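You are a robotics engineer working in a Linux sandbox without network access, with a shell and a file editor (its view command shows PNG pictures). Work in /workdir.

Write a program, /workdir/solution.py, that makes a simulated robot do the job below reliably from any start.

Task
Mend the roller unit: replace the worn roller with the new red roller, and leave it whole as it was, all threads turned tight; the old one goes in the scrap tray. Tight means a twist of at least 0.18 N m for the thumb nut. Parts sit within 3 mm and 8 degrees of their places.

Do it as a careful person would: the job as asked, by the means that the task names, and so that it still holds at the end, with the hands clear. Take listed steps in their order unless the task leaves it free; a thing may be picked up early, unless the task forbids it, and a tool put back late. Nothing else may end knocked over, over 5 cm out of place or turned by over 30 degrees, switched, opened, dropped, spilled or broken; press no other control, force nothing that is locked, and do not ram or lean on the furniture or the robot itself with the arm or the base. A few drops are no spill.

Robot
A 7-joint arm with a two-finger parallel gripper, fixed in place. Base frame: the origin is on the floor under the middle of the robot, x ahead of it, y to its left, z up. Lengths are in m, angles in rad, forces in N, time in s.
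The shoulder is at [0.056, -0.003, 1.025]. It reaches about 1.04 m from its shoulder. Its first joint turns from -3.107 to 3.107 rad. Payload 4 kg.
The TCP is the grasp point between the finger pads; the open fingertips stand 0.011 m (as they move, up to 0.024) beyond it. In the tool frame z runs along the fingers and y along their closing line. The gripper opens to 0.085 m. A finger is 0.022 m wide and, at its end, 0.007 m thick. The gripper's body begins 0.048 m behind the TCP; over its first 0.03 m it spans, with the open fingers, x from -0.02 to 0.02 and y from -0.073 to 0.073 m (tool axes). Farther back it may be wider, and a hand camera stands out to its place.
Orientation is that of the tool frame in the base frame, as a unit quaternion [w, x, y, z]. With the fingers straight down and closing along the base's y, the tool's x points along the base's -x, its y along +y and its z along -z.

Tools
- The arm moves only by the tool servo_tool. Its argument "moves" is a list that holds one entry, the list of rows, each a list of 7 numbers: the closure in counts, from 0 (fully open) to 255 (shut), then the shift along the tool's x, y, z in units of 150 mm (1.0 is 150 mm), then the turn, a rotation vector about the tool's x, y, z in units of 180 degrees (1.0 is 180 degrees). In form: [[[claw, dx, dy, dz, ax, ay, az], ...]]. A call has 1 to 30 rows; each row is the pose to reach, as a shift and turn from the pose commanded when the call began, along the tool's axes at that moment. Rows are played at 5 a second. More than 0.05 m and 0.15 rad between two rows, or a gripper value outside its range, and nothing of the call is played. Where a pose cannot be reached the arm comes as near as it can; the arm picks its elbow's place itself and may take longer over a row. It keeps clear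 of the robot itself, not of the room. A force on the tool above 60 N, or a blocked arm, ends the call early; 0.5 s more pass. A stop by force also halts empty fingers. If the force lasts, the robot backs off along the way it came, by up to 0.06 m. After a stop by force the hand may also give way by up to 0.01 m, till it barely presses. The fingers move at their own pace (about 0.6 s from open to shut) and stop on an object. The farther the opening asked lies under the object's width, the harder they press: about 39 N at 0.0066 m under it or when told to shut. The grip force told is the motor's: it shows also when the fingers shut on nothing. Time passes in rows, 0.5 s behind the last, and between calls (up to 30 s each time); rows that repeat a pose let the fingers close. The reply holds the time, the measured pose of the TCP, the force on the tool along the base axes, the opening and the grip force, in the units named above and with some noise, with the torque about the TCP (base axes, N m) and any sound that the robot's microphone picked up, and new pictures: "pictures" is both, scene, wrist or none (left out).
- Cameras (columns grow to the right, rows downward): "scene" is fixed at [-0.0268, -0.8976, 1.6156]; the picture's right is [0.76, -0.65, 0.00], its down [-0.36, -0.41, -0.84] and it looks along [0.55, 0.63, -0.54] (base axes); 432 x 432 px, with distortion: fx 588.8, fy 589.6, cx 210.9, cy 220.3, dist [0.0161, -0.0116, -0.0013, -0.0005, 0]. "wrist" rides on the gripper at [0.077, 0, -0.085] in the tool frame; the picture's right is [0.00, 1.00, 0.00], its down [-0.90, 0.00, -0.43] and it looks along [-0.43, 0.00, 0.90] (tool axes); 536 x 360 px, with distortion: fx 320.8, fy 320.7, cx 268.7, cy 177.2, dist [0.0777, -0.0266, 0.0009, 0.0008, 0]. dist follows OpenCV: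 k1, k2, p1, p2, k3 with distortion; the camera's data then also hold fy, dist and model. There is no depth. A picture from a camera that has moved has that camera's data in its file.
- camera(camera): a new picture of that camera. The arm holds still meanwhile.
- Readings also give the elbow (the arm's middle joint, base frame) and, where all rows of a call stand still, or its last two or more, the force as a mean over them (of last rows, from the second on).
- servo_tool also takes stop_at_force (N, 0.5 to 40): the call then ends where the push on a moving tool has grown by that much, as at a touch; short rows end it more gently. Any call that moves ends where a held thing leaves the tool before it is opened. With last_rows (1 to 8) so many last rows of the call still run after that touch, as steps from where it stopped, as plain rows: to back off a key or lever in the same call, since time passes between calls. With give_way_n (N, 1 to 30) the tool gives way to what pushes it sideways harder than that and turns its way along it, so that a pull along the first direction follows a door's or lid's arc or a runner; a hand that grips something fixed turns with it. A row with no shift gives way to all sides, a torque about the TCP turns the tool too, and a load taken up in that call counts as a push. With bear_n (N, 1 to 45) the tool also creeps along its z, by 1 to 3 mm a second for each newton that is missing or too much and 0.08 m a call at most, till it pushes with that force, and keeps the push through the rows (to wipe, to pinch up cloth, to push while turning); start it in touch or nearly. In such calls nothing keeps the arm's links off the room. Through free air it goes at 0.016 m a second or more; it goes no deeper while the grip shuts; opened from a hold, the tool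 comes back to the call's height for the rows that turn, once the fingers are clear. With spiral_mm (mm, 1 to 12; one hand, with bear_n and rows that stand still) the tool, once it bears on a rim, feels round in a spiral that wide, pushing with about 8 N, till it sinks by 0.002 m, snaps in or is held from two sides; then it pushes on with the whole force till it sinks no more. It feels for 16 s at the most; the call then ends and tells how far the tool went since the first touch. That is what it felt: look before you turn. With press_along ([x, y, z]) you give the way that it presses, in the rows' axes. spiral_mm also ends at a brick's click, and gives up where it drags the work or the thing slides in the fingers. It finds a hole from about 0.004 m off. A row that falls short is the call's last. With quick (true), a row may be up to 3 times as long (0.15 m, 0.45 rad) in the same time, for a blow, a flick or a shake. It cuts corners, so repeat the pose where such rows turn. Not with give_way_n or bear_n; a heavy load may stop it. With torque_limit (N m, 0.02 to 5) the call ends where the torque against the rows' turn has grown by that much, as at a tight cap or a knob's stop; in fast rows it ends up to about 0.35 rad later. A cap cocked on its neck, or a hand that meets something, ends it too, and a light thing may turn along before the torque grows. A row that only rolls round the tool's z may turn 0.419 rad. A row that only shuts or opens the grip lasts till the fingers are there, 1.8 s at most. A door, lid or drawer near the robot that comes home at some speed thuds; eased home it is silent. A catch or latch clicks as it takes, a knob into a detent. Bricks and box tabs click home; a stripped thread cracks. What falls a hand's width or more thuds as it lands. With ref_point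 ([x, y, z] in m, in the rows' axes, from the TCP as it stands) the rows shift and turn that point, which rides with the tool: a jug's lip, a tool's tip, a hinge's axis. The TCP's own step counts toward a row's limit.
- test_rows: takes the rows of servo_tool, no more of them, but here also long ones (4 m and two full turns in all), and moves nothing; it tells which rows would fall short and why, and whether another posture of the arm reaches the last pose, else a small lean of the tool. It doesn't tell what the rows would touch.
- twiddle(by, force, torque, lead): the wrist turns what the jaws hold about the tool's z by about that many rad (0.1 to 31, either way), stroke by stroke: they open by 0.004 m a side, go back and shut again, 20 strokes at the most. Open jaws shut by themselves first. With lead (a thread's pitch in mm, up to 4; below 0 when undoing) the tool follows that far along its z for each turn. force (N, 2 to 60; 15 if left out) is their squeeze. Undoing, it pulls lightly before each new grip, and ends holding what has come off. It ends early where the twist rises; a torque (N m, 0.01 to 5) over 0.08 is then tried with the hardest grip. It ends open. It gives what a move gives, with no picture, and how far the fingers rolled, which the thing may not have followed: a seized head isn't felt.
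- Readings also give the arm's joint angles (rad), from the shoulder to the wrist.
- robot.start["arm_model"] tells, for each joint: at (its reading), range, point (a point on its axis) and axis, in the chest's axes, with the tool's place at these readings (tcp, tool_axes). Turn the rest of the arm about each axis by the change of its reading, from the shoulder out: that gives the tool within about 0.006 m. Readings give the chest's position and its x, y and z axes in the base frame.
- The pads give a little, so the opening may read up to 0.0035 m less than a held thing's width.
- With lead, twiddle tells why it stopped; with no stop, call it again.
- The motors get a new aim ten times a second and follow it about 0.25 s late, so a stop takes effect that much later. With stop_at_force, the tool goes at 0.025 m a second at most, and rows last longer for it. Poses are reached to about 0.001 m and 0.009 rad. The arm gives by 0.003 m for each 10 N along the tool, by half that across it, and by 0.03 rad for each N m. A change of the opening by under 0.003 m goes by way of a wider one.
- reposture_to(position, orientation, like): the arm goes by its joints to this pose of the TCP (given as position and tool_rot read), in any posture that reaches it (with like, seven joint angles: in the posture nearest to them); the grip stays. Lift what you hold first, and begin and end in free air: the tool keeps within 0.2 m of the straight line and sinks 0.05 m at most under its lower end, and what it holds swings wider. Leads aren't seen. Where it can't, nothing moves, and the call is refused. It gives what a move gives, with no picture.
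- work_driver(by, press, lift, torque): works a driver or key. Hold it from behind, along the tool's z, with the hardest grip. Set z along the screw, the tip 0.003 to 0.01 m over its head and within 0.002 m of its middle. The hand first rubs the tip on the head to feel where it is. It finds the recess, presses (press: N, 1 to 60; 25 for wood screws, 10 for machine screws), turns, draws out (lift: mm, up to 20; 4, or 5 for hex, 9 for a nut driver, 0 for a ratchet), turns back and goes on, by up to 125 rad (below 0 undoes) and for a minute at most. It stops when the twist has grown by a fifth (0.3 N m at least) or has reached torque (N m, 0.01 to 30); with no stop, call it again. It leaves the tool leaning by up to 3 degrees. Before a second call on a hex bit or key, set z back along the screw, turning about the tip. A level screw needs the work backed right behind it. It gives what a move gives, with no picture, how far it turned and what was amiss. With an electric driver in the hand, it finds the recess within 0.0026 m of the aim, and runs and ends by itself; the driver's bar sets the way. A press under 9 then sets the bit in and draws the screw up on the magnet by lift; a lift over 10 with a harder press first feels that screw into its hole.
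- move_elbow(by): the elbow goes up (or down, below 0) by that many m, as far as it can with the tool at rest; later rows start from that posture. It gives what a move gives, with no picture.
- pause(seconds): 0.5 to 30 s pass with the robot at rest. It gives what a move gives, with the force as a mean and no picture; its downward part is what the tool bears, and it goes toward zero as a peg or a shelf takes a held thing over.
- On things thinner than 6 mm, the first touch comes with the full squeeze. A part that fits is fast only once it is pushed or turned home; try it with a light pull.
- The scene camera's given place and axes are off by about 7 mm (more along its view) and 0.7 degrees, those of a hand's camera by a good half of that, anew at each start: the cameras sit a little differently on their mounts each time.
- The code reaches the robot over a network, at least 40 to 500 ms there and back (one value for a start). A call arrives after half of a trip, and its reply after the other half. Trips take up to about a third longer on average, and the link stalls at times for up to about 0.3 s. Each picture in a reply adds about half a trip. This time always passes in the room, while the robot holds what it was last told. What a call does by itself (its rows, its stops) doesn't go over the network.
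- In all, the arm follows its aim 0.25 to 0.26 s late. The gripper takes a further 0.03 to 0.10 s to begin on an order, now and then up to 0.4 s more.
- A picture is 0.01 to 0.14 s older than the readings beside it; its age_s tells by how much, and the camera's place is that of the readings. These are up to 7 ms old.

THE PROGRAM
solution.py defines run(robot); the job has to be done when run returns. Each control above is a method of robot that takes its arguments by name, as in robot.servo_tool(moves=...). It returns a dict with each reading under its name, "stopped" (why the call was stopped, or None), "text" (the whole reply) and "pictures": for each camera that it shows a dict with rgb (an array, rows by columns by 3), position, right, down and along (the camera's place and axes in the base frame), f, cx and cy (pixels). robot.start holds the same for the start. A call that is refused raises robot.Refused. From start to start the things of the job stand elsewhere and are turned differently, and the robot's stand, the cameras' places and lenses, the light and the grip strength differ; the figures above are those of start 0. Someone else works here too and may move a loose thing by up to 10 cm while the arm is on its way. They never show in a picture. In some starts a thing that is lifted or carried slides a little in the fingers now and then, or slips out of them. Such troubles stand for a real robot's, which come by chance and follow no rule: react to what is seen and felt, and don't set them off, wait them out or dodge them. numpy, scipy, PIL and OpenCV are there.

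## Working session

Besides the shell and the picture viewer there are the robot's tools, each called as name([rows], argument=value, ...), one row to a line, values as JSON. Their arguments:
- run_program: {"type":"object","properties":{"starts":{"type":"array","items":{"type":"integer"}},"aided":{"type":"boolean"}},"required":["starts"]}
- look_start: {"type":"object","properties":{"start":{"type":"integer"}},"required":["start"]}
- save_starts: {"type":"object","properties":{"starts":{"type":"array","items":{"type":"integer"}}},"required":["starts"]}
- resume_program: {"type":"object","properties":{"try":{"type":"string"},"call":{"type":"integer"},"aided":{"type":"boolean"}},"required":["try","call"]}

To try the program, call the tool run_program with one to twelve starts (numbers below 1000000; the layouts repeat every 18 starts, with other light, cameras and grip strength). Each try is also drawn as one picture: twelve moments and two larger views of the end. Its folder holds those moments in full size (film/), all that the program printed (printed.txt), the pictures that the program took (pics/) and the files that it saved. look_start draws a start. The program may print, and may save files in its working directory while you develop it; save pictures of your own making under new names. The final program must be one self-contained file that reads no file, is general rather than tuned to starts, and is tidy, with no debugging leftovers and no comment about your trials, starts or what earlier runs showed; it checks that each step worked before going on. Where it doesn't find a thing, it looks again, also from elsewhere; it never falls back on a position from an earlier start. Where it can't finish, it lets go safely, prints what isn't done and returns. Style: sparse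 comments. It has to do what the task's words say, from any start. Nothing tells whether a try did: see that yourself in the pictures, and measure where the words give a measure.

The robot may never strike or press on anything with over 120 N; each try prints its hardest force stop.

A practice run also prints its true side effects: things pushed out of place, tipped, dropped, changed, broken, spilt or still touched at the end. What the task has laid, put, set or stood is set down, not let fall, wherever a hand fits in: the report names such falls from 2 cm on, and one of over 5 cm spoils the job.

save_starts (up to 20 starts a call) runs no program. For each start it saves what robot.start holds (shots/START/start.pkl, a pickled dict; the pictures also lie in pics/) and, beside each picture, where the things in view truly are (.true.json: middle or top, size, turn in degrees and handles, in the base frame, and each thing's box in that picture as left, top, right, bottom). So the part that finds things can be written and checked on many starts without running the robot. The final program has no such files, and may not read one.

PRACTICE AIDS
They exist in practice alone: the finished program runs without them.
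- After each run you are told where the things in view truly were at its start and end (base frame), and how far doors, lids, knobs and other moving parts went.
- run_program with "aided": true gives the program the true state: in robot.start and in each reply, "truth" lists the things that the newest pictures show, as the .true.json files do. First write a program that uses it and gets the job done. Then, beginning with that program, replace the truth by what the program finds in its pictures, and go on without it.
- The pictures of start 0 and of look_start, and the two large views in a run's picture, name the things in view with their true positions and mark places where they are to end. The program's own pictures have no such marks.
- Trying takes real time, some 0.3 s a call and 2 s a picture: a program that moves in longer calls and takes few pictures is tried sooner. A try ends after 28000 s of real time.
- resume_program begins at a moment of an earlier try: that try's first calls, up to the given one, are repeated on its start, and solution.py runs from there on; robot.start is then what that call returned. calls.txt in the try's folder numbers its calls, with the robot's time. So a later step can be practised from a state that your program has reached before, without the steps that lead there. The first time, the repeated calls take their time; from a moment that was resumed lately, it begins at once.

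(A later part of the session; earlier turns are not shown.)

```bash
cd /workdir; sed -n 1,410p dev/src/5_job.py
```

```text
# ---------------------------------------------------------------- the job

BENCH_HEIGHT = 0.74     # a first guess; the bench is then felt
ATTEMPTS = 12
FOUND = 0.45            # evidence for a loose part
SURE = 0.8              # evidence for a long part that has tumbled
SEATED = 0.3            # evidence for a part on its studs, which hide some of it
TIGHT = 0.3             # N m; the task asks for 0.18 at least
PITCHES = (np.radians(-35), np.radians(55))     # as far as the hand leans near the bench
SWUNG = np.radians(120)


class Job:
    def __init__(self, robot):
        self.arm = Arm(robot)
        self.bench = Bench(BENCH_HEIGHT)
        self.nuts = [replace(NUT, name=f"{side} thumb nut", station=x, berth=(1.6 * x, 0.185))
                     for side, x in zip(("left", "right"), STUDS)]
        self.sleeves = [replace(SLEEVE, name=f"{side} spacer sleeve", station=x, berth=(1.55 * x, 0.125))
                        for side, x in zip(("left", "right"), STUDS)]
        self.guard = replace(GUARD, berth=(0.0, 0.21))
        self.plate = replace(PLATE, berth=(0.0, 0.13))
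        self.collar = replace(COLLAR, berth=(-0.14, 0.075))
        self.worn = replace(ROLLER, name="worn roller", colour="brown", berth=(0.0, 0.13))
        self.new = replace(ROLLER, berth=(0.0, 0.13))
        self.tray = replace(TRAY)
        self.bench.parts = [*self.nuts, *self.sleeves, self.guard, self.plate, self.collar,
                            self.worn, self.new, self.tray]
        self.carried, self.grip = None, None
        self.failed_grasps, self.failed_spots = [], []

    def steps(self):
        def strip(part):
            return f"take off the {part.name}", lambda: self.transfer(part, self.is_aside, self.park)

        def refit(part):
            return f"fit the {part.name}", lambda: self.transfer(part, self.is_seated, self.insert)

        def tighten(nut):
            return f"tighten the {nut.name}", lambda: self.tighten(nut)

        def discard():
            self.transfer(self.worn, self.is_in_tray, self.scrap)

        def check_tray():
            self.find_tray()
            discard()

        return [("find the unit, the tray and the red roller", self.survey),
                *map(strip, [*self.nuts, self.guard, *self.sleeves, self.plate]),
                ("tell which roller is worn", self.find_worn), strip(self.collar),
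                ("put the worn roller in the scrap tray", discard),
                *map(refit, [self.new, self.collar, self.plate, *self.sleeves[::-1], self.guard, *self.nuts[::-1]]),
                *map(tighten, self.nuts),
                ("check the finished unit", self.inspect), ("check the scrap tray", check_tray)]

    # ------------------------------------------------------------ getting about

    @property
    def held(self):
        return self.carried if self.arm.holding else None

    def hand_and_load(self):
        points = hand_points(max(self.arm.gap, self.arm.opening))
        return np.vstack([points, self.held.points(self.grip)]) if self.held else points

    def travel(self, goal):
        """Go to the goal, or as low over it as is safe, clearing everything on the way."""
        arm, bench = self.arm, self.bench
        start, end = arm.now, arm.state(goal)
        count = int(max(1, norm(end[:2] - start[:2]) / 0.02, norm(end[3:] - start[3:]) / 0.11)) + 2
        states, body = np.linspace(start, end, count), self.hand_and_load()
        points = np.array([arm.leaned(arm.pose_of(state)).out(body) for state in states])
        room = np.minimum(bench.headroom(points, 0.018, bench.obstacles(self.held)) - 0.008,
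                          points[..., 2].min(1) - bench.level - 0.058)
        heights = states[:, 2] + np.maximum(-room, 0)
        lowest = heights[-1]
        heights = np.max([heights, np.r_[heights[1:], 0], np.r_[0, heights[:-1]]], axis=0)
        states[:, 2] = np.minimum(np.maximum.accumulate(heights), np.maximum.accumulate(heights[::-1])[::-1])
        if arm.follow([*states, np.r_[end[:2], lowest, end[3:]]], 0.022 if self.held else 0.03):
            arm.rise(0.02)
            raise Mishap("the hand met something on its way")

    def spread(self, opening):
        """Set the empty fingers, first rising clear of whatever they would meet as they open."""
        arm, bench = self.arm, self.bench
        room = bench.headroom(arm.pose.out(hand_points(opening)), 0.005, bench.obstacles())
        if opening > arm.gap + 0.004 and room < 0:
            if arm.opening < arm.gap - 0.002:
                arm.fingers(arm.gap + 0.006)
            arm.rise(min(0.005 - room, 0.15))
        arm.fingers(opening)

    def view_from(self, position, yaw):
        self.travel(Pose(position, tool_axes(yaw)))
        return self.arm.look()

    def view_of_unit(self, x, y, z, turned=0.0):
        self.spread(WIDEST)
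        return self.view_from(self.bench.unit.out([x, y, z]), self.bench.unit.heading + turned)

    def lower(self, goal, slack):
        """Sink towards the goal, slowly for the last of the slack. True if something is touched."""
        if self.arm.pose.p[2] > goal.p[2] + slack + 0.004 and self.arm.feel(goal.shifted(UP * slack), 4, 0.004):
            return True
        return self.arm.feel(goal, 3, 0.0015)

    # ------------------------------------------------------------ the survey

    def survey(self):
        arm, bench = self.arm, self.bench
        arm.fingers(WIDEST)
        arm.unfold((0.52, 0.0, bench.level + 0.38))
        views = []
        for x, yaw in ((0.55, PI / 2), (0.66, 1.5 * PI)):
            for y in np.linspace(0.3, -0.42, 5) * np.sin(yaw):
                arm.follow([arm.state(Pose(vec(x, y, bench.level + 0.38), tool_axes(yaw)))], 0.035)
                views.append(arm.look())
            if self.find_unit(views) and self.find_loose(self.tray, views):
                break
        else:
            raise Trouble("the roller unit or the scrap tray is not to be seen")
        self.find_loose(self.new, views)
        bench.chart(views)
        self.feel_bench()
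        views += self.calibrate(views)
        for part in (self.tray, self.new):
            self.find_loose(part, views)
        bench.chart(views)
        if not self.new.pose:
            self.new.pose, self.new.lost = bench.unit, True
            self.locate(self.new)

    def on_bare_bench(self, view, part, pose):
        """Tells a thing on the bench from its picture on the leaflet."""
        return view.share("bench", pose.out(part.contour(0.02))) > 0.4

    def find_unit(self, views):
        bench, found = self.bench, []
        footprint = replace(GUARD, size=(0.129, 0.04, 0))
        for view in views:
            below = vec(*view.cam.p[:2], bench.level + GUARD.seat)
            for _, pose in sightings(view, self.guard, below + lattice(0.4, 0.004), 0.004)[:3]:
                rough = Pose(pose.p - UP * GUARD.seat, spin(pose.heading % PI))
                score, unit = view.align(unit_outline, rough, lattice(0.012, 0.001), np.linspace(-0.03, 0.03, 5))
                if score > 0.4 and self.on_bare_bench(view, footprint, unit):
                    found.append((score * view.sees(unit.out(footprint.contour(0))).mean(), unit))
        if found:
            self.place_unit(max(found, key=lambda item: item[0])[1])
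        return bool(found)

    def place_unit(self, unit):
        bench = self.bench
        bench.unit = unit
        bench.fixed = [Box(unit, *corners) for corners in FRAME + [block(0.012, 0.012, 0.085, x) for x in SHAFTS]]
        for part in (*self.nuts, *self.sleeves, self.guard, self.plate):
            part.pose = bench.seat(part)

    def find_loose(self, part, views):
        step, found = 0.008, []
        for view in views:
            places = self.bench.places(part, view.cam.p, 0.45, step)
            places = places[places[:, 2] < self.bench.level + 0.001]
            for score, pose in sightings(view, part, places, step, self.bench.obstacles(part))[:3]:
                if score > FOUND and self.on_bare_bench(view, part, pose):
                    found.append((score * view.sees(pose.out(part.contour(0))).mean(), pose))
        if found:
            part.pose = max(found, key=lambda item: item[0])[1]
        return bool(found)

    def feel_bench(self):
        arm, bench = self.arm, self.bench
        axes = tool_axes(bench.unit.heading)
        probe = Pose(UP * fingertip(0), axes)
        goal = probe.shifted(self.free_spot(self.sleeves[0], [(ORIGIN, [Grasp(probe, 0.0, 0.03)])])[0])
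        arm.fingers(SHUT)
        self.travel(goal)
        if not self.lower(goal.shifted(-UP * 0.015), 0.025):
            raise Trouble("the bench is not where it seemed to be")
        arm.stay(8, bear_n=3)
        bench.level = arm.pose.p[2] - fingertip(0)
        arm.rise(0.06)

    def calibrate(self, earlier):
        """Views from all round give the unit's place and the error of the camera's mount."""
        bench = self.bench
        unit = Pose(vec(*bench.unit.p[:2], bench.level), bench.unit.R)
        views = [self.view_of_unit(*place) for place in ((-0.05, 0, 0.2), (0.088, 0, 0.165), (0, 0.02, 0.19, PI / 2),
                                                         (-0.088, 0, 0.165, PI), (0.05, 0, 0.2, PI))]
        mount = np.zeros(6)
        for _ in range(2):
            seen = [view.align(unit_outline, unit, lattice(0.016, 0.0006), np.linspace(-0.03, 0.03, 7))[1]
                    for view in views]
            slopes = np.vstack([np.c_[np.eye(2), -view.cam.R[:2]] for view in views] + [0.1 * np.eye(5)[2:]])
            shifts = np.concatenate([(pose.p - unit.p)[:2] for pose in seen] + [np.zeros(3)])
            solved = np.linalg.lstsq(slopes, shifts, rcond=None)[0]
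            mount[:3] += solved[2:]
            unit = Pose(unit.p + vec(*solved[:2], 0), spin(np.median([pose.heading for pose in seen])))
            unit = fit(views, unit_outline, unit, (0.01, 0.01, 0.0003, 1e-6, 1e-6, 0.03),
                       reaches=(6, 4, 2.5, 1.5, 1.5), mount=mount)
            if min(view.support(unit_outline, unit) for view in views) > 0.7:
                break
        else:
            raise Trouble("the views of the unit do not agree")
        self.arm.eye *= Pose(mount[:3], turn(mount[3:]))
        for view in earlier:
            view.correct(mount)
        bench.level = unit.p[2]
        self.place_unit(unit)
        return views

    def find_worn(self):
        bench = self.bench
        for place in ((0.02, 0, 0.17), (-0.02, 0, 0.17, PI), (0, 0.02, 0.17, PI / 2)):
            view = self.view_of_unit(*place)
            rim = circle(0.0135, self.worn.seat + self.worn.size[2])[:, :3]
            brown = [view.share("brown", bench.unit.out(rim + vec(x, 0, 0))) for x in SHAFTS]
            if max(brown) > 0.5 and max(brown) - sorted(brown)[1] > 0.25:
                break
        else:
            raise Trouble("no roller looks worn")
        station = SHAFTS[int(np.argmax(brown))]
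        del bench.fixed[len(FRAME) + SHAFTS.index(station)]
        self.worn.station = self.new.station = self.collar.station = station
        self.worn.pose, self.collar.pose = bench.seat(self.worn), bench.seat(self.collar)

    # ------------------------------------------------------------ finding a part

    def over_seat(self, part, within=0.003):
        seat = self.bench.seat(part)
        return part.upright and norm((part.pose.p - seat.p)[:2]) < within and part.pose.p[2] > seat.p[2] - 0.004

    def is_seated(self, part):
        return self.over_seat(part) and part.pose.p[2] < self.bench.seat(part).p[2] + 0.0015

    def is_aside(self, part):
        away = Box(self.bench.unit, *BASE).plan_distance(part.points(part.pose)).min()
        return part.upright and away > 0.02 and part.pose.p[2] < self.bench.level + 0.002

    def is_in_tray(self, part):
        return (np.abs(self.tray.pose.into(part.pose.out(UP * part.middle))) < vec(0.06, 0.045, 0.035)).all()

    def locate(self, part):
        """Bring the part's pose up to date."""
        if part.round or (part.upright and not part.lost):
            if self.over_seat(part, 0.03) and self.see_on_studs(part):
                return
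            if not part.lost and not self.over_seat(part) and self.see_loose(part, part.pose):
                return
        part.lost = True
        first, *others = vec(*part.pose.p[:2], self.bench.level) + lattice(0.8, 0.15)
        spots = [first] + [spot for spot in others if self.bench.bare_around(spot) > 0.04]
        if not (self.search_small if part.round else self.search_long)(part, spots):
            raise Trouble(f"the {part.name} is not to be found")

    def lookouts(self, spot, height, turns):
        for turned in turns:
            for back in (0.0, 0.05, 0.1):
                towards_robot = spin(self.arm.middle_yaw(spot))[:, 0]
                goal = Pose(spot + UP * height + back * towards_robot, tool_axes(self.bench.unit.heading + turned))
                if self.arm.reaches(self.arm.leaned(goal)):
                    self.spread(WIDEST)
                    self.travel(self.arm.leaned(goal))
                    yield self.arm.look()
                    break

    def search_small(self, part, spots):
        """On the bench it lies flat, but on the unit it may be caught at any angle."""
        bench, obstacles = self.bench, self.bench.obstacles(part)
        for k, spot in enumerate(spots):
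            by_unit, views = Box(bench.unit, *BASE).plan_distance(spot) < 0.06, []
            for view in self.lookouts(spot, 0.2, (0, PI / 2, PI) if by_unit or k == 0 else (PI * (k % 2),)):
                views.append(view)
                for score, pose in sightings(view, part, bench.places(part, spot, 0.3, 0.008), 0.008, obstacles)[:2]:
                    if score > 0.75 * FOUND and self.see_loose(part, pose):
                        return True
            if len(views) > 1:
                score, pose = tumbled(views, part, spot, obstacles)
                if score > 0.75 * FOUND and self.see_loose(part, pose):
                    return True
            if k == 0 and by_unit and self.see_on_studs(part):
                return True
        return False

    def search_long(self, part, spots):
        """The farther the search has gone, the less it takes to be convinced."""
        bench, turns, found = self.bench, [0, PI / 2, PI], []
        for k, spot in enumerate(spots):
            for _ in range(2):
                views = list(self.lookouts(spot, 0.22, turns))
                turns.reverse()
                if len(views) < 2:
                    break
                found.append(tumbled(views, part, spot, bench.obstacles(part)))
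                score, pose = found[-1]
                if not 0.75 * FOUND < score < SURE or norm((pose.p - spot)[:2]) < 0.04:
                    break
                spot = vec(*pose.p[:2], bench.level)
            score, pose = max(found, key=lambda item: item[0], default=(0.0, None))
            if score >= max(SURE - 0.025 * k, 0.55):
                if abs(pose.R[2, 2]) > 0.999:
                    underside = pose.p[2] - part.settled(pose, 0.0).p[2]
                    pose = part.settled(pose, bench.level if underside < bench.level + 0.003 else underside)
                part.pose = pose
                if not self.over_seat(part) or self.see_on_studs(part):
                    part.lost = False
                    return True
                found.clear()
        return False

    def see_on_studs(self, part):
        """Look whether the part sits on its studs, at its seat or anywhere above it."""
        seat = self.bench.seat(part)
        rises = np.outer(np.arange(0, self.stud_top(part) - part.seat + 0.002, 0.0005), UP)
        self.spread(part.width + 0.014)
        for turned in (0, PI):
            self.travel(Grasp.of(part, seat, seat.heading + turned).pose.shifted(UP * 0.035))
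            view = self.arm.look()
            rough = [view.align(part.outline, seat.shifted(shift), rises) for shift in lattice(0.0008, 0.0007)]
            pose = max(rough, key=lambda item: item[0] - 3 * (item[1].p[2] - seat.p[2]))[1]
            pose = fit([view], part.outline, Pose(vec(*seat.p[:2], pose.p[2]), seat.R),
                       (0.0002, 0.0002, 0.002, 1e-5, 1e-5, 0.003))
            if evidence(view, part, pose) > SEATED:
                # Play on the studs looks like a small change of height.
                part.pose, part.lost = pose if part.is_nut or pose.p[2] > seat.p[2] + 0.0035 else seat, False
                return True
        return False

    def stud_top(self, part):
        return SHAFT_TOP if part.round and part.station in SHAFTS else STUD_TOP

    def see_loose(self, part, guess):
        """Look closely at the place where a loose part is thought to be."""
        bench, obstacles = self.bench, self.bench.obstacles(part)
        for last in (False, False, True):
            grasp = self.choose_grasp(part, guess)
            if grasp is None:
                return False
            self.spread(max(grasp.opening, 0.04))
            self.travel(grasp.pose.shifted(UP * 0.03))
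            view = self.arm.look()
            pose = view.align(part.outline, guess, lattice(0.005, 0.0006), blockers=obstacles)[1]
            pose = fit([view], part.outline, pose, SLIDING, blockers=obstacles)
            found = [(evidence(view, part, pose, obstacles), pose)]
            if found[0][0] < 0.65 or part.lost:
                step = 0.008 if part.round else 0.004
                found += sightings(view, part, bench.places(part, guess.p, 0.025, step), step, obstacles)
            score, pose = max(found, key=lambda item: item[0])
            if score < (FOUND if part.round else 0.55):
                return False
            if (norm(pose.p - guess.p) < 0.008 and pose.R[:, 2] @ guess.R[:, 2] > 0.95) or (last and score > 0.55):
                part.pose, part.lost = pose, False
                return True
            guess = pose
        return False

    # ------------------------------------------------------------ picking up

    def ways_to_grip(self, part, pose):
        """Each as drawback, yaw, pitch, width and hold."""
        heading = self.bench.unit.heading
        if part.round and part.on_side(pose):
            across, along = part.width, part.size[2]
            return [(0.2 * (k % 2 == 0) + 2 * abs(askew), pose.heading + k * PI / 2 + askew, 0.0,
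                     (across if k % 2 else along) + (along if k % 2 else across) * abs(np.sin(askew)), None)
                    for k, askew in product(range(4), (0, -0.3, 0.3))]
        if part.round:
            # A nut is best gripped as the wrist will hold it at the stud.
            usual = heading + PI * part.is_nut
            return [(0.05 * abs(a) + 3 * abs(spin(usual + a)[:, 1] @ pose.R[:, 2]), usual + a, 0.0, part.width, None)
                    for a in np.arange(-12, 12) * PI / 12]
        half_width, thickness = part.blocks[0][1][1:]
        if pose.R[2, 2] > 0.99:
            holds = [(0.0, part.width, None)]
        elif part.on_side(pose):
            # The upper edge of the flange, beside the handle or the lips.
            width = thickness + 0.016 * abs(pose.R[2, 2])
            holds = [(5 * abs(x), width, vec(x, half_width - 0.005, thickness / 2)) for x in (-0.066, 0.066, -0.08, 0.08)]
        else:
            holds = [(5 * abs(x), 2 * half_width, vec(x, 0, thickness / 2)) for x in (0, -0.035, 0.035, -0.07, 0.07)]
        slope = np.arcsin(pose.R[2, 0])
        return [(drawback + 0.05 * abs(wrap(pose.heading + a - heading)), pose.heading + a, -slope * np.cos(a), width, at)
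                for (drawback, width, at), a in product(holds, (0, PI))]

    def choose_grasp(self, part, pose):
        """The plainest grasp that keeps clear of the neighbours, else the one that comes nearest to it."""
        obstacles = self.bench.obstacles(part)
        # Drawback, margin round the hand, spare opening, and how much higher than usual.
        squeezes = ((0, 0.008, 0.014, 0), (0.3, 0.003, 0.011, 0), (0.8, 0.001, 0.006, 0), (1.6, 0.001, 0.006, 0.003))
        options = product(self.ways_to_grip(part, pose), squeezes, np.arange(-5, 8) * 0.12)
        best = None
        for (_, yaw, pitch, width, at), (_, margin, spare, higher), lean in sorted(
                options, key=lambda option: option[0][0] + option[1][0] + 2 * abs(option[2])):
            grasp = Grasp.of(part, pose, yaw, np.clip(pitch + lean, -1, 1), width, spare, higher, at)
            if self.arm.works_at(grasp.pose) and not any(map(grasp.is_like, self.failed_grasps)):
                grasp.room = self.bench.headroom(grasp.points(), margin, obstacles)
                if grasp.room > 0:
                    return grasp
                if best is None or grasp.room > best.room:
                    best = grasp
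        return best

    def close_on(self, part, grasp):
        arm = self.arm
        self.spread(grasp.opening)
        if norm((arm.pose.p - grasp.pose.p)[:2]) > 0.004 or norm(rotvec_of(arm.pose.R.T @ grasp.pose.R)) > 0.05:
            self.travel(grasp.pose)
        self.failed_grasps.append(grasp)
        if arm.feel(grasp.pose.shifted(UP * 0.001), 6, 0.004):
            arm.rise(0.03)
```

```bash
cd /workdir; sed -n 410,810p dev/src/5_job.py
```

```text
            arm.rise(0.03)
            raise Mishap("the fingers met something on the way down")
        arm.settle(grasp.pose)
        arm.fingers(SHUT)
        if arm.gap < (0.002 if part.on_side(part.pose) else 0.5 * grasp.width):
            arm.fingers(grasp.opening)
            arm.rise(0.03)
            raise Mishap("the fingers did not close on it")
        self.failed_grasps.clear()
        self.take_hold(part, grasp)

    def take_hold(self, part, grasp):
        """Note how the part sits in the fingers, which square it up as they shut."""
        pose, closing = part.pose, grasp.pose.R[:, 1]
        if not part.on_side(pose):
            pose = Pose(pose.p, pose.R @ spin(np.sign(pose.R[2, 2]) * (yaw_of(grasp.pose.R) - pose.heading)))
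        face = max([*pose.R.T, *-pose.R.T], key=lambda axis: axis @ closing)
        pin = np.cross(face, closing)
        axes = turn(pin / np.sinc(np.arcsin(norm(pin)) / PI)) @ pose.R
        pivot = pose.out(UP * part.middle) if part.round else grasp.pinch
        part.pose = Pose(pivot - axes @ pose.into(pivot), axes)
        self.carried, self.grip = part, grasp.pose.inverse() * part.pose
        self.grip.p += (grasp.pose.p - self.arm.pose.p) @ grasp.pose.R * vec(1, 0, 1)
        self.arm.holding = self.arm.gap

    def pick(self, part):
        bench = self.bench
        if not self.over_seat(part):
            grasp = self.choose_grasp(part, part.pose)
            if grasp is None:
                raise Trouble(f"the {part.name} is out of reach")
            if grasp.room < 0 and not part.round and self.draw_clear(part, grasp):
                raise Mishap("it lay too close to its neighbours to be gripped")
            self.close_on(part, grasp)
            load = part.points(part.pose)
            return self.lift(max(0.02, 0.008 - bench.headroom(load, 0.006, bench.obstacles(part))))
        if part.is_nut:
            self.unscrew(part)
        else:
            self.close_on(part, Grasp.of(part, part.pose, bench.unit.heading))
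        self.lift(bench.level + self.stud_top(part) + 0.008 - (self.arm.pose * self.grip).p[2])

    def draw_clear(self, part, grasp):
        """Press the fingertips on a long part, and slide it to where this grasp has room."""
        arm, bench, obstacles = self.arm, self.bench, self.bench.obstacles(part)
        body, hand = part.points(part.pose), grasp.points()
        if body[:, 2].min() > bench.level + 0.008:
            return False
        shifts = (shift for shift in lattice(0.08, 0.01) if bench.headroom(hand + shift, 0.012, obstacles) > 0
                  and bench.headroom(body + shift + UP * 0.006, 0.003, obstacles) > 0)
        presses = []
        for pitch, side in product((0.0, -0.2, -0.4), (-1, 1)):
            yaw = part.pose.heading + side * PI / 2
            top = vec(*part.pose.p[:2], body[:, 2].max()) - spin(yaw)[:, 0] * 0.3 * part.size[1]
            presses.append(Grasp(Pose(top, tool_axes(yaw)), 0.02, 0.02, 0.0).moved(top, pitch))
        presses = (press.pose for press in presses
                   if arm.works_at(press.pose) and bench.headroom(press.points(), 0.003, obstacles) > 0)
        shift, press = next(shifts, None), next(presses, None)
        if shift is None or press is None:
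            return False
        self.spread(0.02)
        self.travel(press)
        part.lost = True
        if self.lower(press.shifted(-UP * (np.ptp(body[:, 2]) - 0.002)), 0.03):
            arm.stay(3, bear_n=5)
            arm.play([(k * shift @ arm.aim.R, np.zeros(3)) for k in np.linspace(0, 1, 30)], bear_n=5)
        arm.rise(0.04)
        return True

    def lift(self, height):
        start = self.arm.pose
        for force in (8, 12, 16):
            if not self.arm.feel(start.shifted(UP * height), force, 0.004):
                return
        self.arm.feel(start, 5)
        self.arm.fingers(self.arm.gap + 0.012)
        raise Mishap("it does not lift off")

    # ------------------------------------------------------------ setting down

    def free_spot(self, part, ways):
        """The spot nearest the part's berth with room for one of the ways, each a rest and its grasps; and that way."""
        bench, obstacles = self.bench, self.bench.obstacles(part)
        # The parts that are fitted again must leave the hand room as well.
        obstacles.append(Box(bench.unit, *block(0.104, 0.03, 0.126)))
        ways = [(k, part.points(rest) + UP * 0.001, grasps, np.vstack([grasp.points() for grasp in grasps]))
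                for k, (rest, grasps) in enumerate(ways)]
        spots = bench.unit.out([*part.berth, 0]) + lattice(0.45, 0.0125)
        for spot, (k, body, grasps, hand) in product(spots[bench.bare_around(spots) > 0.04], ways):
            if (all(norm(spot - other) > 0.06 for other in self.failed_spots)
                    and all(self.arm.works_at(grasp.pose.shifted(spot), 0.08) for grasp in grasps)
                    and Box(bench.unit, *BASE).plan_distance(body + spot).min() > 0.028
                    and bench.headroom(body + spot, 0.02, obstacles) > 0
                    and bench.headroom(hand + spot, 0.012, obstacles) > -0.001):
                return spot, k
        raise Trouble(f"there is no room for the {part.name}")

    def set_down(self, part, goal, level, slack=0.018):
        """Lower the held part at the goal till it rests, and let go. False if something is in the way."""
        arm = self.arm
        self.travel(goal)
        goal = goal.shifted(UP * (level - goal.out(self.hand_and_load())[:, 2].min()))
        touched = self.lower(goal.shifted(-UP * 0.008), 0.018)
        if not touched or arm.pose.p[2] > goal.p[2] + slack:
            arm.rise(0.03)
            return False
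        self.let_go(part, level)
        return True

    def let_go(self, part, level):
        arm = self.arm
        part.lost = not part.round and not part.upright
        part.pose = part.settled(arm.pose * self.grip, level)
        arm.fingers(arm.gap + 0.012)
        height = part.points(part.pose)[:, 2].max() + 0.01 - arm.pose.out(UP * fingertip(0))[2]
        upward = UP - arm.pose.R[:, 1] * arm.pose.R[2, 1]
        arm.feel(arm.pose.shifted(max(0.025, height) * upward / upward[2]), 20, 0.005)

    def park(self, part):
        """Set the held part down in its berth, lined up with the unit."""
        bench, ways = self.bench, []
        flat = part.settled(part.pose, 0.0)
        tip = spin(-flat.heading) @ flat.R
        if part.on_side(flat) and not part.round:
            # Set down leaning this far, it tips upright.
            tip = turn([0.7, 0, 0])
        for quarter in (0, 2, 1, 3)[:2 if part.upright else 4]:
            rest = part.rested(spin(bench.unit.heading + quarter * PI / 2) @ tip)
            hand = rest * self.grip.inverse()
            sunk = min(0.0, hand.out(hand_points(self.arm.gap))[:, 2].min())
            grasp = Grasp(hand.shifted(-UP * sunk), self.arm.gap, self.arm.gap + 0.014)
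            ways += [(rest, [grasp, *after]) for after in self.next_moves(part, part.settled(rest, 0.0))]
        ways.sort(key=lambda way: abs(wrap(yaw_of(way[1][0].pose.R) - self.arm.now[3])))
        for slack in (0.012, 0.018, 0.04):
            spot, k = self.free_spot(part, ways)
            self.failed_spots.append(spot)
            if self.set_down(part, ways[k][1][0].pose.shifted(spot), bench.level, slack):
                return self.failed_spots.clear()
        raise Trouble(f"the {part.name} cannot be set down")

    # ------------------------------------------------------------ righting a fallen part

    def next_moves(self, part, pose):
        """Ways to pick up a part that stands, or to turn one that does not; each is a series of grasps."""
        yaws = pose.heading + vec(0, PI)
        if pose.R[2, 2] > 0.99:
            return [[Grasp.of(part, pose, yaw)] for yaw in (self.bench.unit.heading + vec(0, PI) if part.round else yaws)]
        if not part.round:
            return [self.somersault(part, pose, yaw) for yaw in yaws if pose.R[2, 2] < -0.99]
        # A quarter turn: it is gripped with the hand leaning one way, and set down with it leaning the other.
        yaws = yaws + PI / 2 if part.on_side(pose) else self.bench.unit.heading + np.arange(4) * PI / 2
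        return [[Grasp.of(part, pose, yaw, pitch) for pitch in PITCHES[::sense]] for sense, yaw in product((1, -1), yaws)
                if not part.is_nut or (turn(spin(yaw)[:, 1] * sense * PI / 2) @ pose.R)[2, 2] > -0.5]

    def somersault(self, part, pose, yaw):
        """Held by one end, a long part swings past the vertical, then pivots in the fingers to lie right side up."""
        ahead, hold, pitch = spin(yaw)[:, 0], 0.085, PITCHES[1]
        first = Grasp.of(part, pose, yaw, pitch, 2 * part.size[1], at=vec(hold * np.sign(ahead @ pose.R[:, 0]), 0, 0.002))
        foot, lever = vec(*pose.p[:2], part.underside(pose)), hold + part.size[0]
        grasps = [first]
        for k in np.linspace(0, 1, 7):
            swing = k * SWUNG
            pinch = foot + ahead * (hold * np.cos(swing) + 0.06 * k) + UP * (0.035 + lever * np.sin(swing))
            grasps.append(first.moved(pinch, pitch - swing))
        toe = pinch - lever * (ahead * np.cos(SWUNG) + UP * np.sin(SWUNG)) - UP * 0.035
        for k in np.linspace(0, 1, 9):
            # The far end trails along the bench.
            swing = SWUNG + k * (PI - np.arcsin((first.depth + 0.003) / lever) - SWUNG)
            pinch = toe + ahead * (lever * np.cos(swing) - 0.02 * k) + UP * lever * np.sin(swing)
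            grasps.append(first.moved(pinch, (pitch - SWUNG) * (1 - k)))
        return grasps

    def stand_up(self, part):
        arm, bench, obstacles = self.arm, self.bench, self.bench.obstacles(part)
        body = part.points(part.pose)
        in_the_open = body[:, 2].min() < bench.level + 0.003 and bench.headroom(body + UP * 0.004, 0.012, obstacles) > 0
        for grasps in self.next_moves(part, part.pose) if in_the_open else ():
            if (not any(map(grasps[0].is_like, self.failed_grasps))
                    and all(arm.works_at(grasp.pose) and bench.headroom(grasp.points(), 0.006, obstacles) > 0
                            for grasp in grasps)):
                break
        else:
            self.pick(part)
            return self.park(part)
        self.close_on(part, grasps[0])
        self.lift(0.02)
        if part.round:
            if not self.set_down(part, grasps[1].pose, bench.level):
                raise Mishap("there is no room to stand it up")
            return
        if arm.follow([arm.state(grasp.pose) for grasp in grasps[1:8]], 0.015):
            raise Mishap("it met something as it swung")
        self.lower(grasps[8].pose, 0.02)
        arm.follow([arm.state(grasp.pose) for grasp in grasps[9:]], 0.005, stop_at_force=15)
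        place = part.pose
        self.let_go(part, bench.level)
        part.pose = place

    # ------------------------------------------------------------ the scrap tray

    def find_tray(self):
        bench, tray = self.bench, self.tray
        for x, y, turned in ((0, 0, 0), (-0.08, 0, 0), (0.08, 0, 0), (0, 0, PI), (0, 0.08, PI / 2)):
            view = self.view_from(tray.pose.p + bench.unit.R @ vec(x, y, 0.19), bench.unit.heading + turned)
            found = sightings(view, tray, tray.pose.p + lattice(0.15, 0.008), 0.008, bench.fixed)
            if found and found[0][0] > FOUND and view.sees(found[0][1].out(tray.contour(0))).mean() > 0.7:
                tray.pose = found[0][1]
                return
        raise Trouble("the scrap tray is not to be found")

    def scrap(self, part):
        self.find_tray()
        tray = self.tray.pose
        # The fingers open along the tray's length.
        yaws = [tray.heading + side * PI / 2 for side in (-1, 1)]
        yaw = min(yaws, key=lambda yaw: abs(wrap(yaw - self.arm.middle_yaw(tray.p))))
        goal = self.arm.leaned(Pose(tray.p + UP * 0.12, tool_axes(yaw))).shifted(-UP * 0.06)
        if not self.set_down(part, goal, self.bench.level + TRAY_FLOOR):
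            raise Mishap("it does not go into the tray")

    # ------------------------------------------------------------ fitting

    def gauge(self, part):
        """Look how the part sits in the fingers. True if it has not slid."""
        arm = self.arm
        view, expected = arm.look(), arm.pose * self.grip
        tilt = 0.03 if part.size[0] > 0.015 else 0.002
        middle = Pose(UP * part.middle, np.eye(3))
        pose = view.align(part.outline, expected, np.outer(np.linspace(-0.008, 0.008, 65), arm.pose.R[:, 0]))[1]
        pose = fit([view], part.outline, pose, (0.002, 0.0003, 0.0001, 0.002, tilt, 0.004), axes=arm.pose.R)
        slid = norm((pose * middle).p - (expected * middle).p)
        if evidence(view, part, pose) < SEATED or slid > 0.0015 or norm(rotvec_of(expected.R.T @ pose.R)) > 0.04:
            return False
        self.grip = arm.pose.inverse() * pose
        return True

    def insert(self, part):
        arm, bench = self.arm, self.bench
        if self.grip.R[2, 2] > -0.998 or arm.gap > part.width + 0.004:
            # A grip that would not do at the unit is changed by way of the bench.
            return self.park(part)
        seat = bench.seat(part)
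        if part.is_nut:
            seat.R = spin(arm.middle_yaw(seat.p) + SWING)
        top = bench.level + self.stud_top(part)
        self.travel(seat * self.grip.inverse())
        if not self.gauge(part):
            raise Mishap("it has slid in the fingers")
        goal = seat * self.grip.inverse()
        arm.settle(goal.shifted(UP * (top + 0.004 - seat.p[2])))
        rest = THREAD_LENGTH if part.is_nut else 0.0
        for force in (5, 8, 11, 14):
            if force > 5 and (arm.pose * self.grip).p[2] > top - 0.003:
                arm.stay(2, bear_n=8, spiral_mm=force / 3)
            arm.feel(goal.shifted(UP * (rest - 0.004)), force, 0.001 if part.is_nut else 0.002)
            if arm.pose.p[2] - goal.p[2] < rest + 0.002:
                break
        else:
            self.lift(top + 0.008 - (arm.pose * self.grip).p[2])
            raise Mishap("it does not go onto its studs")
        if part.is_nut:
            self.screw_on(part)
        else:
            arm.fingers(part.width + 0.014)
        part.pose = bench.seat(part)

    # ------------------------------------------------------------ the nuts

    def nut_comes_away(self):
        """A light pull: a nut on its thread stops the hand at once."""
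        start = self.arm.pose
        self.arm.feel(start.shifted(UP * 0.009), 6, 0.001)
        return self.arm.pose.p[2] - start.p[2] > 0.006

    def nut_grasp(self, nut, side):
        seat = self.bench.seat(nut)
        pose = Pose(vec(*seat.p[:2], nut.pose.p[2]), seat.R)
        return Grasp.of(nut, pose, self.arm.middle_yaw(seat.p) + side * SWING)

    def wind_back(self, nut, side):
        """Let go of the nut, and turn the open hand to one end of the wrist's swing."""
        self.arm.holding = 0.0
        self.arm.roll(self.arm.middle_yaw(nut.pose.p) + side * SWING, nut.width + 0.012)
        self.arm.follow([self.arm.state(self.nut_grasp(nut, side).pose)])

    def unscrew(self, nut):
        arm, rise = self.arm, THREAD_PITCH * SWING / PI
        highest = self.bench.seat(nut).p[2] + THREAD_LENGTH
        self.close_on(nut, self.nut_grasp(nut, -1))
        for _ in range(20):
            arm.roll(arm.middle_yaw(nut.pose.p) + SWING, SHUT, rise)
            if arm.gap < 0.8 * nut.width:
                raise Mishap("the fingers lost the nut")
            nut.pose.p[2] = min(nut.pose.p[2] + rise, highest)
            self.take_hold(nut, self.nut_grasp(nut, 1))
            if self.nut_comes_away():
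                return
            self.wind_back(nut, -1)
        raise Trouble(f"the {nut.name} does not come off")

    def screw_on(self, nut):
        arm, sink = self.arm, THREAD_PITCH * SWING / PI
        seat, middle = self.bench.seat(nut), arm.middle_yaw(arm.pose.p)
        start = arm.pose
        for _ in range(3):
            arm.roll(middle - SWING, SHUT, bear_n=5, torque_limit=0.25)
            if not self.nut_comes_away():
                break
            arm.roll(middle + SWING, SHUT)
            arm.settle(start.shifted(UP * 0.005))
            arm.feel(start.shifted(-UP * 0.003), 5, 0.001)
        else:
            raise Mishap("it does not take to its thread")
        nut.pose = seat.shifted(UP * (THREAD_LENGTH - sink))
        for _ in range(16):
            self.wind_back(nut, 1)
            if not arm.roll(middle - SWING, nut.width - 0.003, -sink, torque_limit=0.12):
                nut.pose.p[2] = max(nut.pose.p[2] - sink, seat.p[2])
            elif nut.pose.p[2] < seat.p[2] + 0.002:
                break
        arm.fingers(nut.width + 0.014)

    def tighten(self, nut):
        """Turn the nut till it resists with the full twist, and again from a fresh grip."""
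        arm, grasp = self.arm, self.nut_grasp(nut, 0).pose
        self.spread(nut.width + 0.014)
        self.travel(grasp)
        if arm.feel(grasp, 6, 0.004):
            raise Trouble(f"the fingers do not go over the {nut.name}")
        firm = 0
        for _ in range(6):
            self.wind_back(nut, 0)
            arm.settle(grasp)
            stopped = arm.twiddle(by=6, force=15, torque=TIGHT, lead=1000 * THREAD_PITCH)
            firm = firm + 1 if "rose to the torque" in str(stopped) else 0
            if firm == 2:
                return
        raise Trouble(f"the {nut.name} does not get tight")

    # ------------------------------------------------------------ putting it together

    def transfer(self, part, arrived, deliver):
        """Look, then do what the part needs next, till it is seen where it belongs."""
        fallen = False
        for _ in range(ATTEMPTS):
            try:
                if self.held:
                    self.park(part)
                self.locate(part)
                # A part that has fallen into place is still taken up and set down properly.
                if arrived(part) and not fallen:
                    return
                fallen = False
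                if part.upright or deliver == self.scrap:
                    self.pick(part)
                    deliver(part)
                else:
                    self.stand_up(part)
            except Mishap as mishap:
                print(f"{part.name}: {mishap}")
                if isinstance(mishap, Slip):
                    part.pose, part.lost = Pose((self.arm.pose * self.grip).p, np.eye(3)), True
                    self.failed_spots.clear()
                    fallen = True
        raise Trouble(f"the {part.name} did not get there in {ATTEMPTS} attempts")

    def inspect(self):
        for place in ((0, 0.02, 0.19, PI / 2), (0, 0, 0.2), (0, 0, 0.2, PI)):
            if self.view_of_unit(*place).support(unit_outline, self.bench.unit) > 0.6:
                return
        raise Trouble("the unit does not look as it did")

    def withdraw(self):
        """Set down whatever is held, and take the hand clear."""
        arm = self.arm
        try:
            if self.held:
                self.park(self.held)
        except (Trouble, arm.robot.Refused):
            if self.held:
                arm.feel(Pose(vec(*arm.pose.p[:2], self.bench.level), arm.pose.R), 3, 0.003)
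        arm.fingers(max(arm.opening, min(arm.gap + 0.012, WIDEST)))
        arm.rise(max(0.0, self.bench.level + 0.25 - arm.pose.p[2]))


def run(robot):
    job = Job(robot)
    steps = job.steps()
    try:
        while steps:
            steps[0][1]()
            print("done:", steps.pop(0)[0])
    except (Trouble, robot.Refused) as trouble:
        print("Stopped:", trouble)
        print("Not done:", "; ".join(name for name, _ in steps))
    job.withdraw()
```

```bash
cd /workdir; cat dev/harness.py dev/torture.py; cat dev/mk.sh dev/mk2.sh dev/lg.sh; ls runs | tail -20; ls dev
```

```text
# ---------------------------------------------------------------- test harness
import base64, zlib, builtins, os, pickle, sys, traceback
_run, _evidence = run, evidence
LOG = open("log.txt", "w", buffering=1)
CFG = dict(budget=6000, calls=3500)
STATE = dict(job=None, clock=0, calls=0, pics=0)
def log(*a): builtins.print(*a, file=LOG)
def dump_state(job):
    b = job.bench
    return dict(level=b.level, unit=(b.unit.p, b.unit.R), bare=np.packbits(b.inland < 0), eye=(job.arm.eye.p, job.arm.eye.R), opening=job.arm.opening, model=job.arm.robot.start["arm_model"],
                parts=[q.pose and (q.pose.p, q.pose.R, q.lost, q.station) for q in b.parts], known=len(b.fixed) < len(FRAME) + 3)
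def load_state(robot, d):
    tap = Tap(robot); tap.start = dict(robot.start, arm_model=d["model"], pictures=dict(wrist=dict(position=(0, 0, 0), right=(1, 0, 0), down=(0, 1, 0), along=(0, 0, 1))))
    job = Job(tap); b = job.bench; b.level = d["level"]; job.place_unit(Pose(*d["unit"])); job.arm.eye = Pose(*d["eye"]); job.arm.opening = d["opening"]
    bare = np.unpackbits(d["bare"])[:b.inland.size].reshape(b.inland.shape)
    b.inland = b.CELL * (cv2.distanceTransform(1 - bare, cv2.DIST_L2, 5) - cv2.distanceTransform(bare, cv2.DIST_L2, 5))
    for q, v in zip(b.parts, d["parts"]):
        if v: q.pose, q.lost, q.station = Pose(v[0], v[1]), v[2], v[3]
    if d["known"]: del b.fixed[len(FRAME) + SHAFTS.index(job.worn.station)]
    return job
def drops(wanted, seed=None, chance=1.0, most=99):
    left = [most]
    """Open the fingers somewhere on a carry; wanted maps a part's name to the number of drops."""
    rng = np.random.default_rng(seed if seed is not None else int.from_bytes(os.urandom(4), "little"))
    def meddle(tap, name, kw):
        job, f, who = STATE["job"], sys._getframe(2), []
        while f and len(who) < 6: who.append(f.f_code.co_name); f = f.f_back
        if name != "servo_tool" or not job.held or "travel" not in who or not wanted.get(job.held.name): return
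        rows = kw["moves"][0]
        if len(rows) < 5 or (job.arm.pose * job.grip).p[2] < job.bench.level + 0.06 and "insert" not in who and "scrap" not in who: return
        if rng.random() > chance or left[0] <= 0: return
        wanted[job.held.name] -= 1; left[0] -= 1
        k = int(rng.integers(1, len(rows) - 1)) if "insert" in who else int(rng.integers(1, max(2, int(len(rows) * 0.6))))
        if rng.random() < 0.35: k = len(rows) - 1 - int(rng.integers(0, 3)) if "insert" in who else int(rng.integers(0, 3))
        rows = rows + [rows[-1]] * 2
        wide = float(max(0, 255 * (1 - (job.arm.gap + 0.008) / WIDEST)))
        kw["moves"] = [rows[:k] + [[wide] + r[1:] for r in rows[k:k + 2]] + [[255.0] + rows[k + 1][1:]] * 4]
        log("## DROP", job.held.name, "row", k, "of", len(rows)); builtins.print("%.0f" % STATE["clock"], "DROP", job.held.name, who[2:5])
    CFG["meddle"] = meddle
def print(*a):
    log("##", "%.0f" % STATE["clock"], "call", STATE["calls"], *a)
    if STATE["job"].bench.unit and not STATE["job"].held: pickle.dump(dump_state(STATE["job"]), open("state_%04d.st" % STATE["calls"], "wb"))
    if not str(a[0]).startswith("done"): builtins.print("%.0f" % STATE["clock"], *[str(x)[:160] for x in a])
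def evidence(view, part, pose, blockers=()):
    e = _evidence(view, part, pose, blockers)
    if sys._getframe(1).f_code.co_name != "<listcomp>" and sys._getframe(1).f_code.co_name != "tumbled" and (e > 0.25 or sys._getframe(1).f_code.co_name != "sightings"):
        log("     ev", sys._getframe(1).f_code.co_name, part.name, "%.2f" % e, np.round(pose.p, 4), "h %.3f up %.2f" % (pose.heading, pose.R[2, 2]))
    return e
_tumbled = tumbled
def tumbled(views, part, near, obstacles):
    s, pose = _tumbled(views, part, near, obstacles)
    log("     ev tumbled", part.name, "%.2f" % s, np.round(pose.out(UP * part.size[2] / 2), 4), "h %.3f tilt %.0f" % (pose.heading, np.degrees(np.arccos(np.clip(pose.R[2, 2], -1, 1)))))
    return s, pose
class Spent(BaseException): pass
class Tap:
    def __init__(s, robot):
        s.robot, s.start, s.Refused = robot, robot.start, robot.Refused
    def __getattr__(s, name):
        def call(**kw):
            if STATE["clock"] > CFG["budget"] or STATE["calls"] > CFG["calls"]: raise Spent()
            if "meddle" in CFG: CFG["meddle"](s, name, kw)
            f, who = sys._getframe(1), []
            while f and len(who) < 7 and f.f_code.co_name not in ("run", "<lambda>"):
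                who.append(f.f_code.co_name); f = f.f_back
            r = getattr(s.robot, name)(**kw)
            STATE["clock"] = r["clock"]; STATE["calls"] += 1
            w, x, y, z = r["tool_rot"]; R = Rotation.from_quat([x, y, z, w]).as_matrix()
            log(STATE["calls"], "%.1f" % r["clock"], "<".join(w_ for w_ in who if w_ not in ("play", "follow", "stay")), len(kw["moves"][0]) if "moves" in kw else name,
                {k: v for k, v in kw.items() if k not in ("moves", "like")} or "", r["position"], "yaw %.3f tilt %.3f" % (yaw_of(R), np.arccos(min(1, -R[2, 2]))), "J[%s]" % " ".join("%.1f" % a for a in r["joint angles"]),
                "F", r["contact_force"], "M", r["moment"], "gap", r["finger_gap"], r["grasp_force"], "STOP %s" % r["stopped"] if r.get("stopped") else "",
                *[l for l in r["text"].split("\n") if l.split(":")[0] not in KNOWN and not l.startswith(("joints allow", "mean force", "stops so far", "stopped in row"))])
            for P in r.get("pictures", {}).values():
                STATE["pics"] += 1; job = STATE["job"]
                n = "%03d_%s" % (STATE["pics"], [w_ for w_ in who if w_ not in ("play", "stay", "look", "view_from", "view_of_unit", "<listcomp>")][0])
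                pickle.dump(dict(P=P, p=vec(*r["position"]), R=R, gap=r["finger_gap"], eye=(job.arm.eye.p, job.arm.eye.R), truth=r.get("truth"), clock=r["clock"],
                                 unit=job.bench.unit and (job.bench.unit.p, job.bench.unit.R), held=job.held and (job.held.name, job.grip.p, job.grip.R),
                                 parts={q.name: (q.pose.p, q.pose.R, q.lost, q.station) for q in job.bench.parts if q.pose}), open(n + ".pkl", "wb"))
                log("   PIC", n, "; ".join("%s %s y%s t%s" % (t["name"], t.get("centre", t.get("top")), t.get("yaw"), t.get("tilt")) for t in r.get("truth") or [] if "knurled" not in t["name"] and "guide" not in t["name"]))
            return r
        return call
KNOWN = {"clock", "position", "tool_rot", "contact_force", "moment", "finger_gap", "grasp_force", "joint angles", "elbow", "chest position", "chest axes", "stopped", ""}
_init = Job.__init__
def _hook(self, robot): STATE["job"] = self; _init(self, robot)
Job.__init__ = _hook
def run(robot):
    try:
        if "resume" in CFG: CFG["resume"](load_state(robot, pickle.loads(zlib.decompress(base64.b64decode(CFG["state"])))))
        else: _run(Tap(robot))
    except Spent: builtins.print("BUDGET SPENT")
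    except Exception: traceback.print_exc(file=LOG); builtins.print(traceback.format_exc()[-700:])
    builtins.print("clock %(clock).0f calls %(calls)d pics %(pics)d" % STATE)
drops({n: 2 for n in ("left thumb nut", "right thumb nut", "left spacer sleeve", "right spacer sleeve", "thrust collar", "worn roller", "red roller", "finger guard", "top plate")}, chance=0.4, most=6)
#!/bin/bash
# mk.sh "seedsA" "seedsB" options
cd /workdir; export OMP_NUM_THREADS=1; a=$1; b=$2; shift; shift
(timeout 560 python3 dev/mock.py $a "$@" | grep -v ^done > /tmp/m1.txt) & (timeout 560 python3 dev/mock.py $b "$@" | grep -v ^done > /tmp/m2.txt); wait; cat /tmp/m1.txt /tmp/m2.txt | cut -c1-170
#!/bin/bash
cd /workdir; export OMP_NUM_THREADS=1; a=$1; n=$2; shift; shift
(timeout 560 python3 dev/mock2.py $a $((a+n)) "$@" > /tmp/m1.txt 2>&1) & (timeout 560 python3 dev/mock2.py $((a+n)) $((a+2*n)) "$@" > /tmp/m2.txt 2>&1); wait; cat /tmp/m1.txt /tmp/m2.txt | cut -c1-230
#!/bin/bash
# lg.sh run from to [width]: log lines between two clock values, shortened
awk -v a=$2 -v b=$3 '/^[0-9]+ [0-9.]+ /{t=$2} t>=a && t<=b' /workdir/runs/$1/log.txt | sed 's/joints allow a turn.*//; s/mean force: [^]]*]//; s/stopped in row \([0-9]*\): the force.*/force r\1/; s/<transfer//; s/<_resume//; s/stop_at_force/saf/; s/ M \[[^]]*\]//; s/ j7 [-0-9.]*//; s/\(PIC [^ ]*\) .*/\1/' | sed "s/{'pictures': 'wrist'}//" | cut -c1-${4:-210}
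009_start7
010_start12
011_start12
012_start12
013_start12
014_start12
015_start12
016_start12
017_start12
018_start12
019_start12
020_start12
021_start12
022_start12
023_start12
024_start12
025_start14
025_start4
025_start6
025_start9
base.py
build.sh
drops.py
droptest.py
e1.py
e2.py
e3.py
e4.py
e5.py
e6.py
ed.py
harness.py
lg.sh
mk.sh
mk2.sh
mock.py
mock2.py
mont.py
mounts.pkl
mounts2.pkl
oldstate.py
p0_head.py
p1_view.py
res.sh
s12_guard.st
s12_plate.st
src
src_v1
src_v2
t1.py
t2.py
t3.py
t4.py
t5.py
t6.py
t7.py
t8.py
t9.py
tools.py
torture.py
u1.py
u2.py
u3.py
u4.py
u5.py
u6.py
units.pkl
v1.py
v2.py
v3.py
v4.py
v6.py
```

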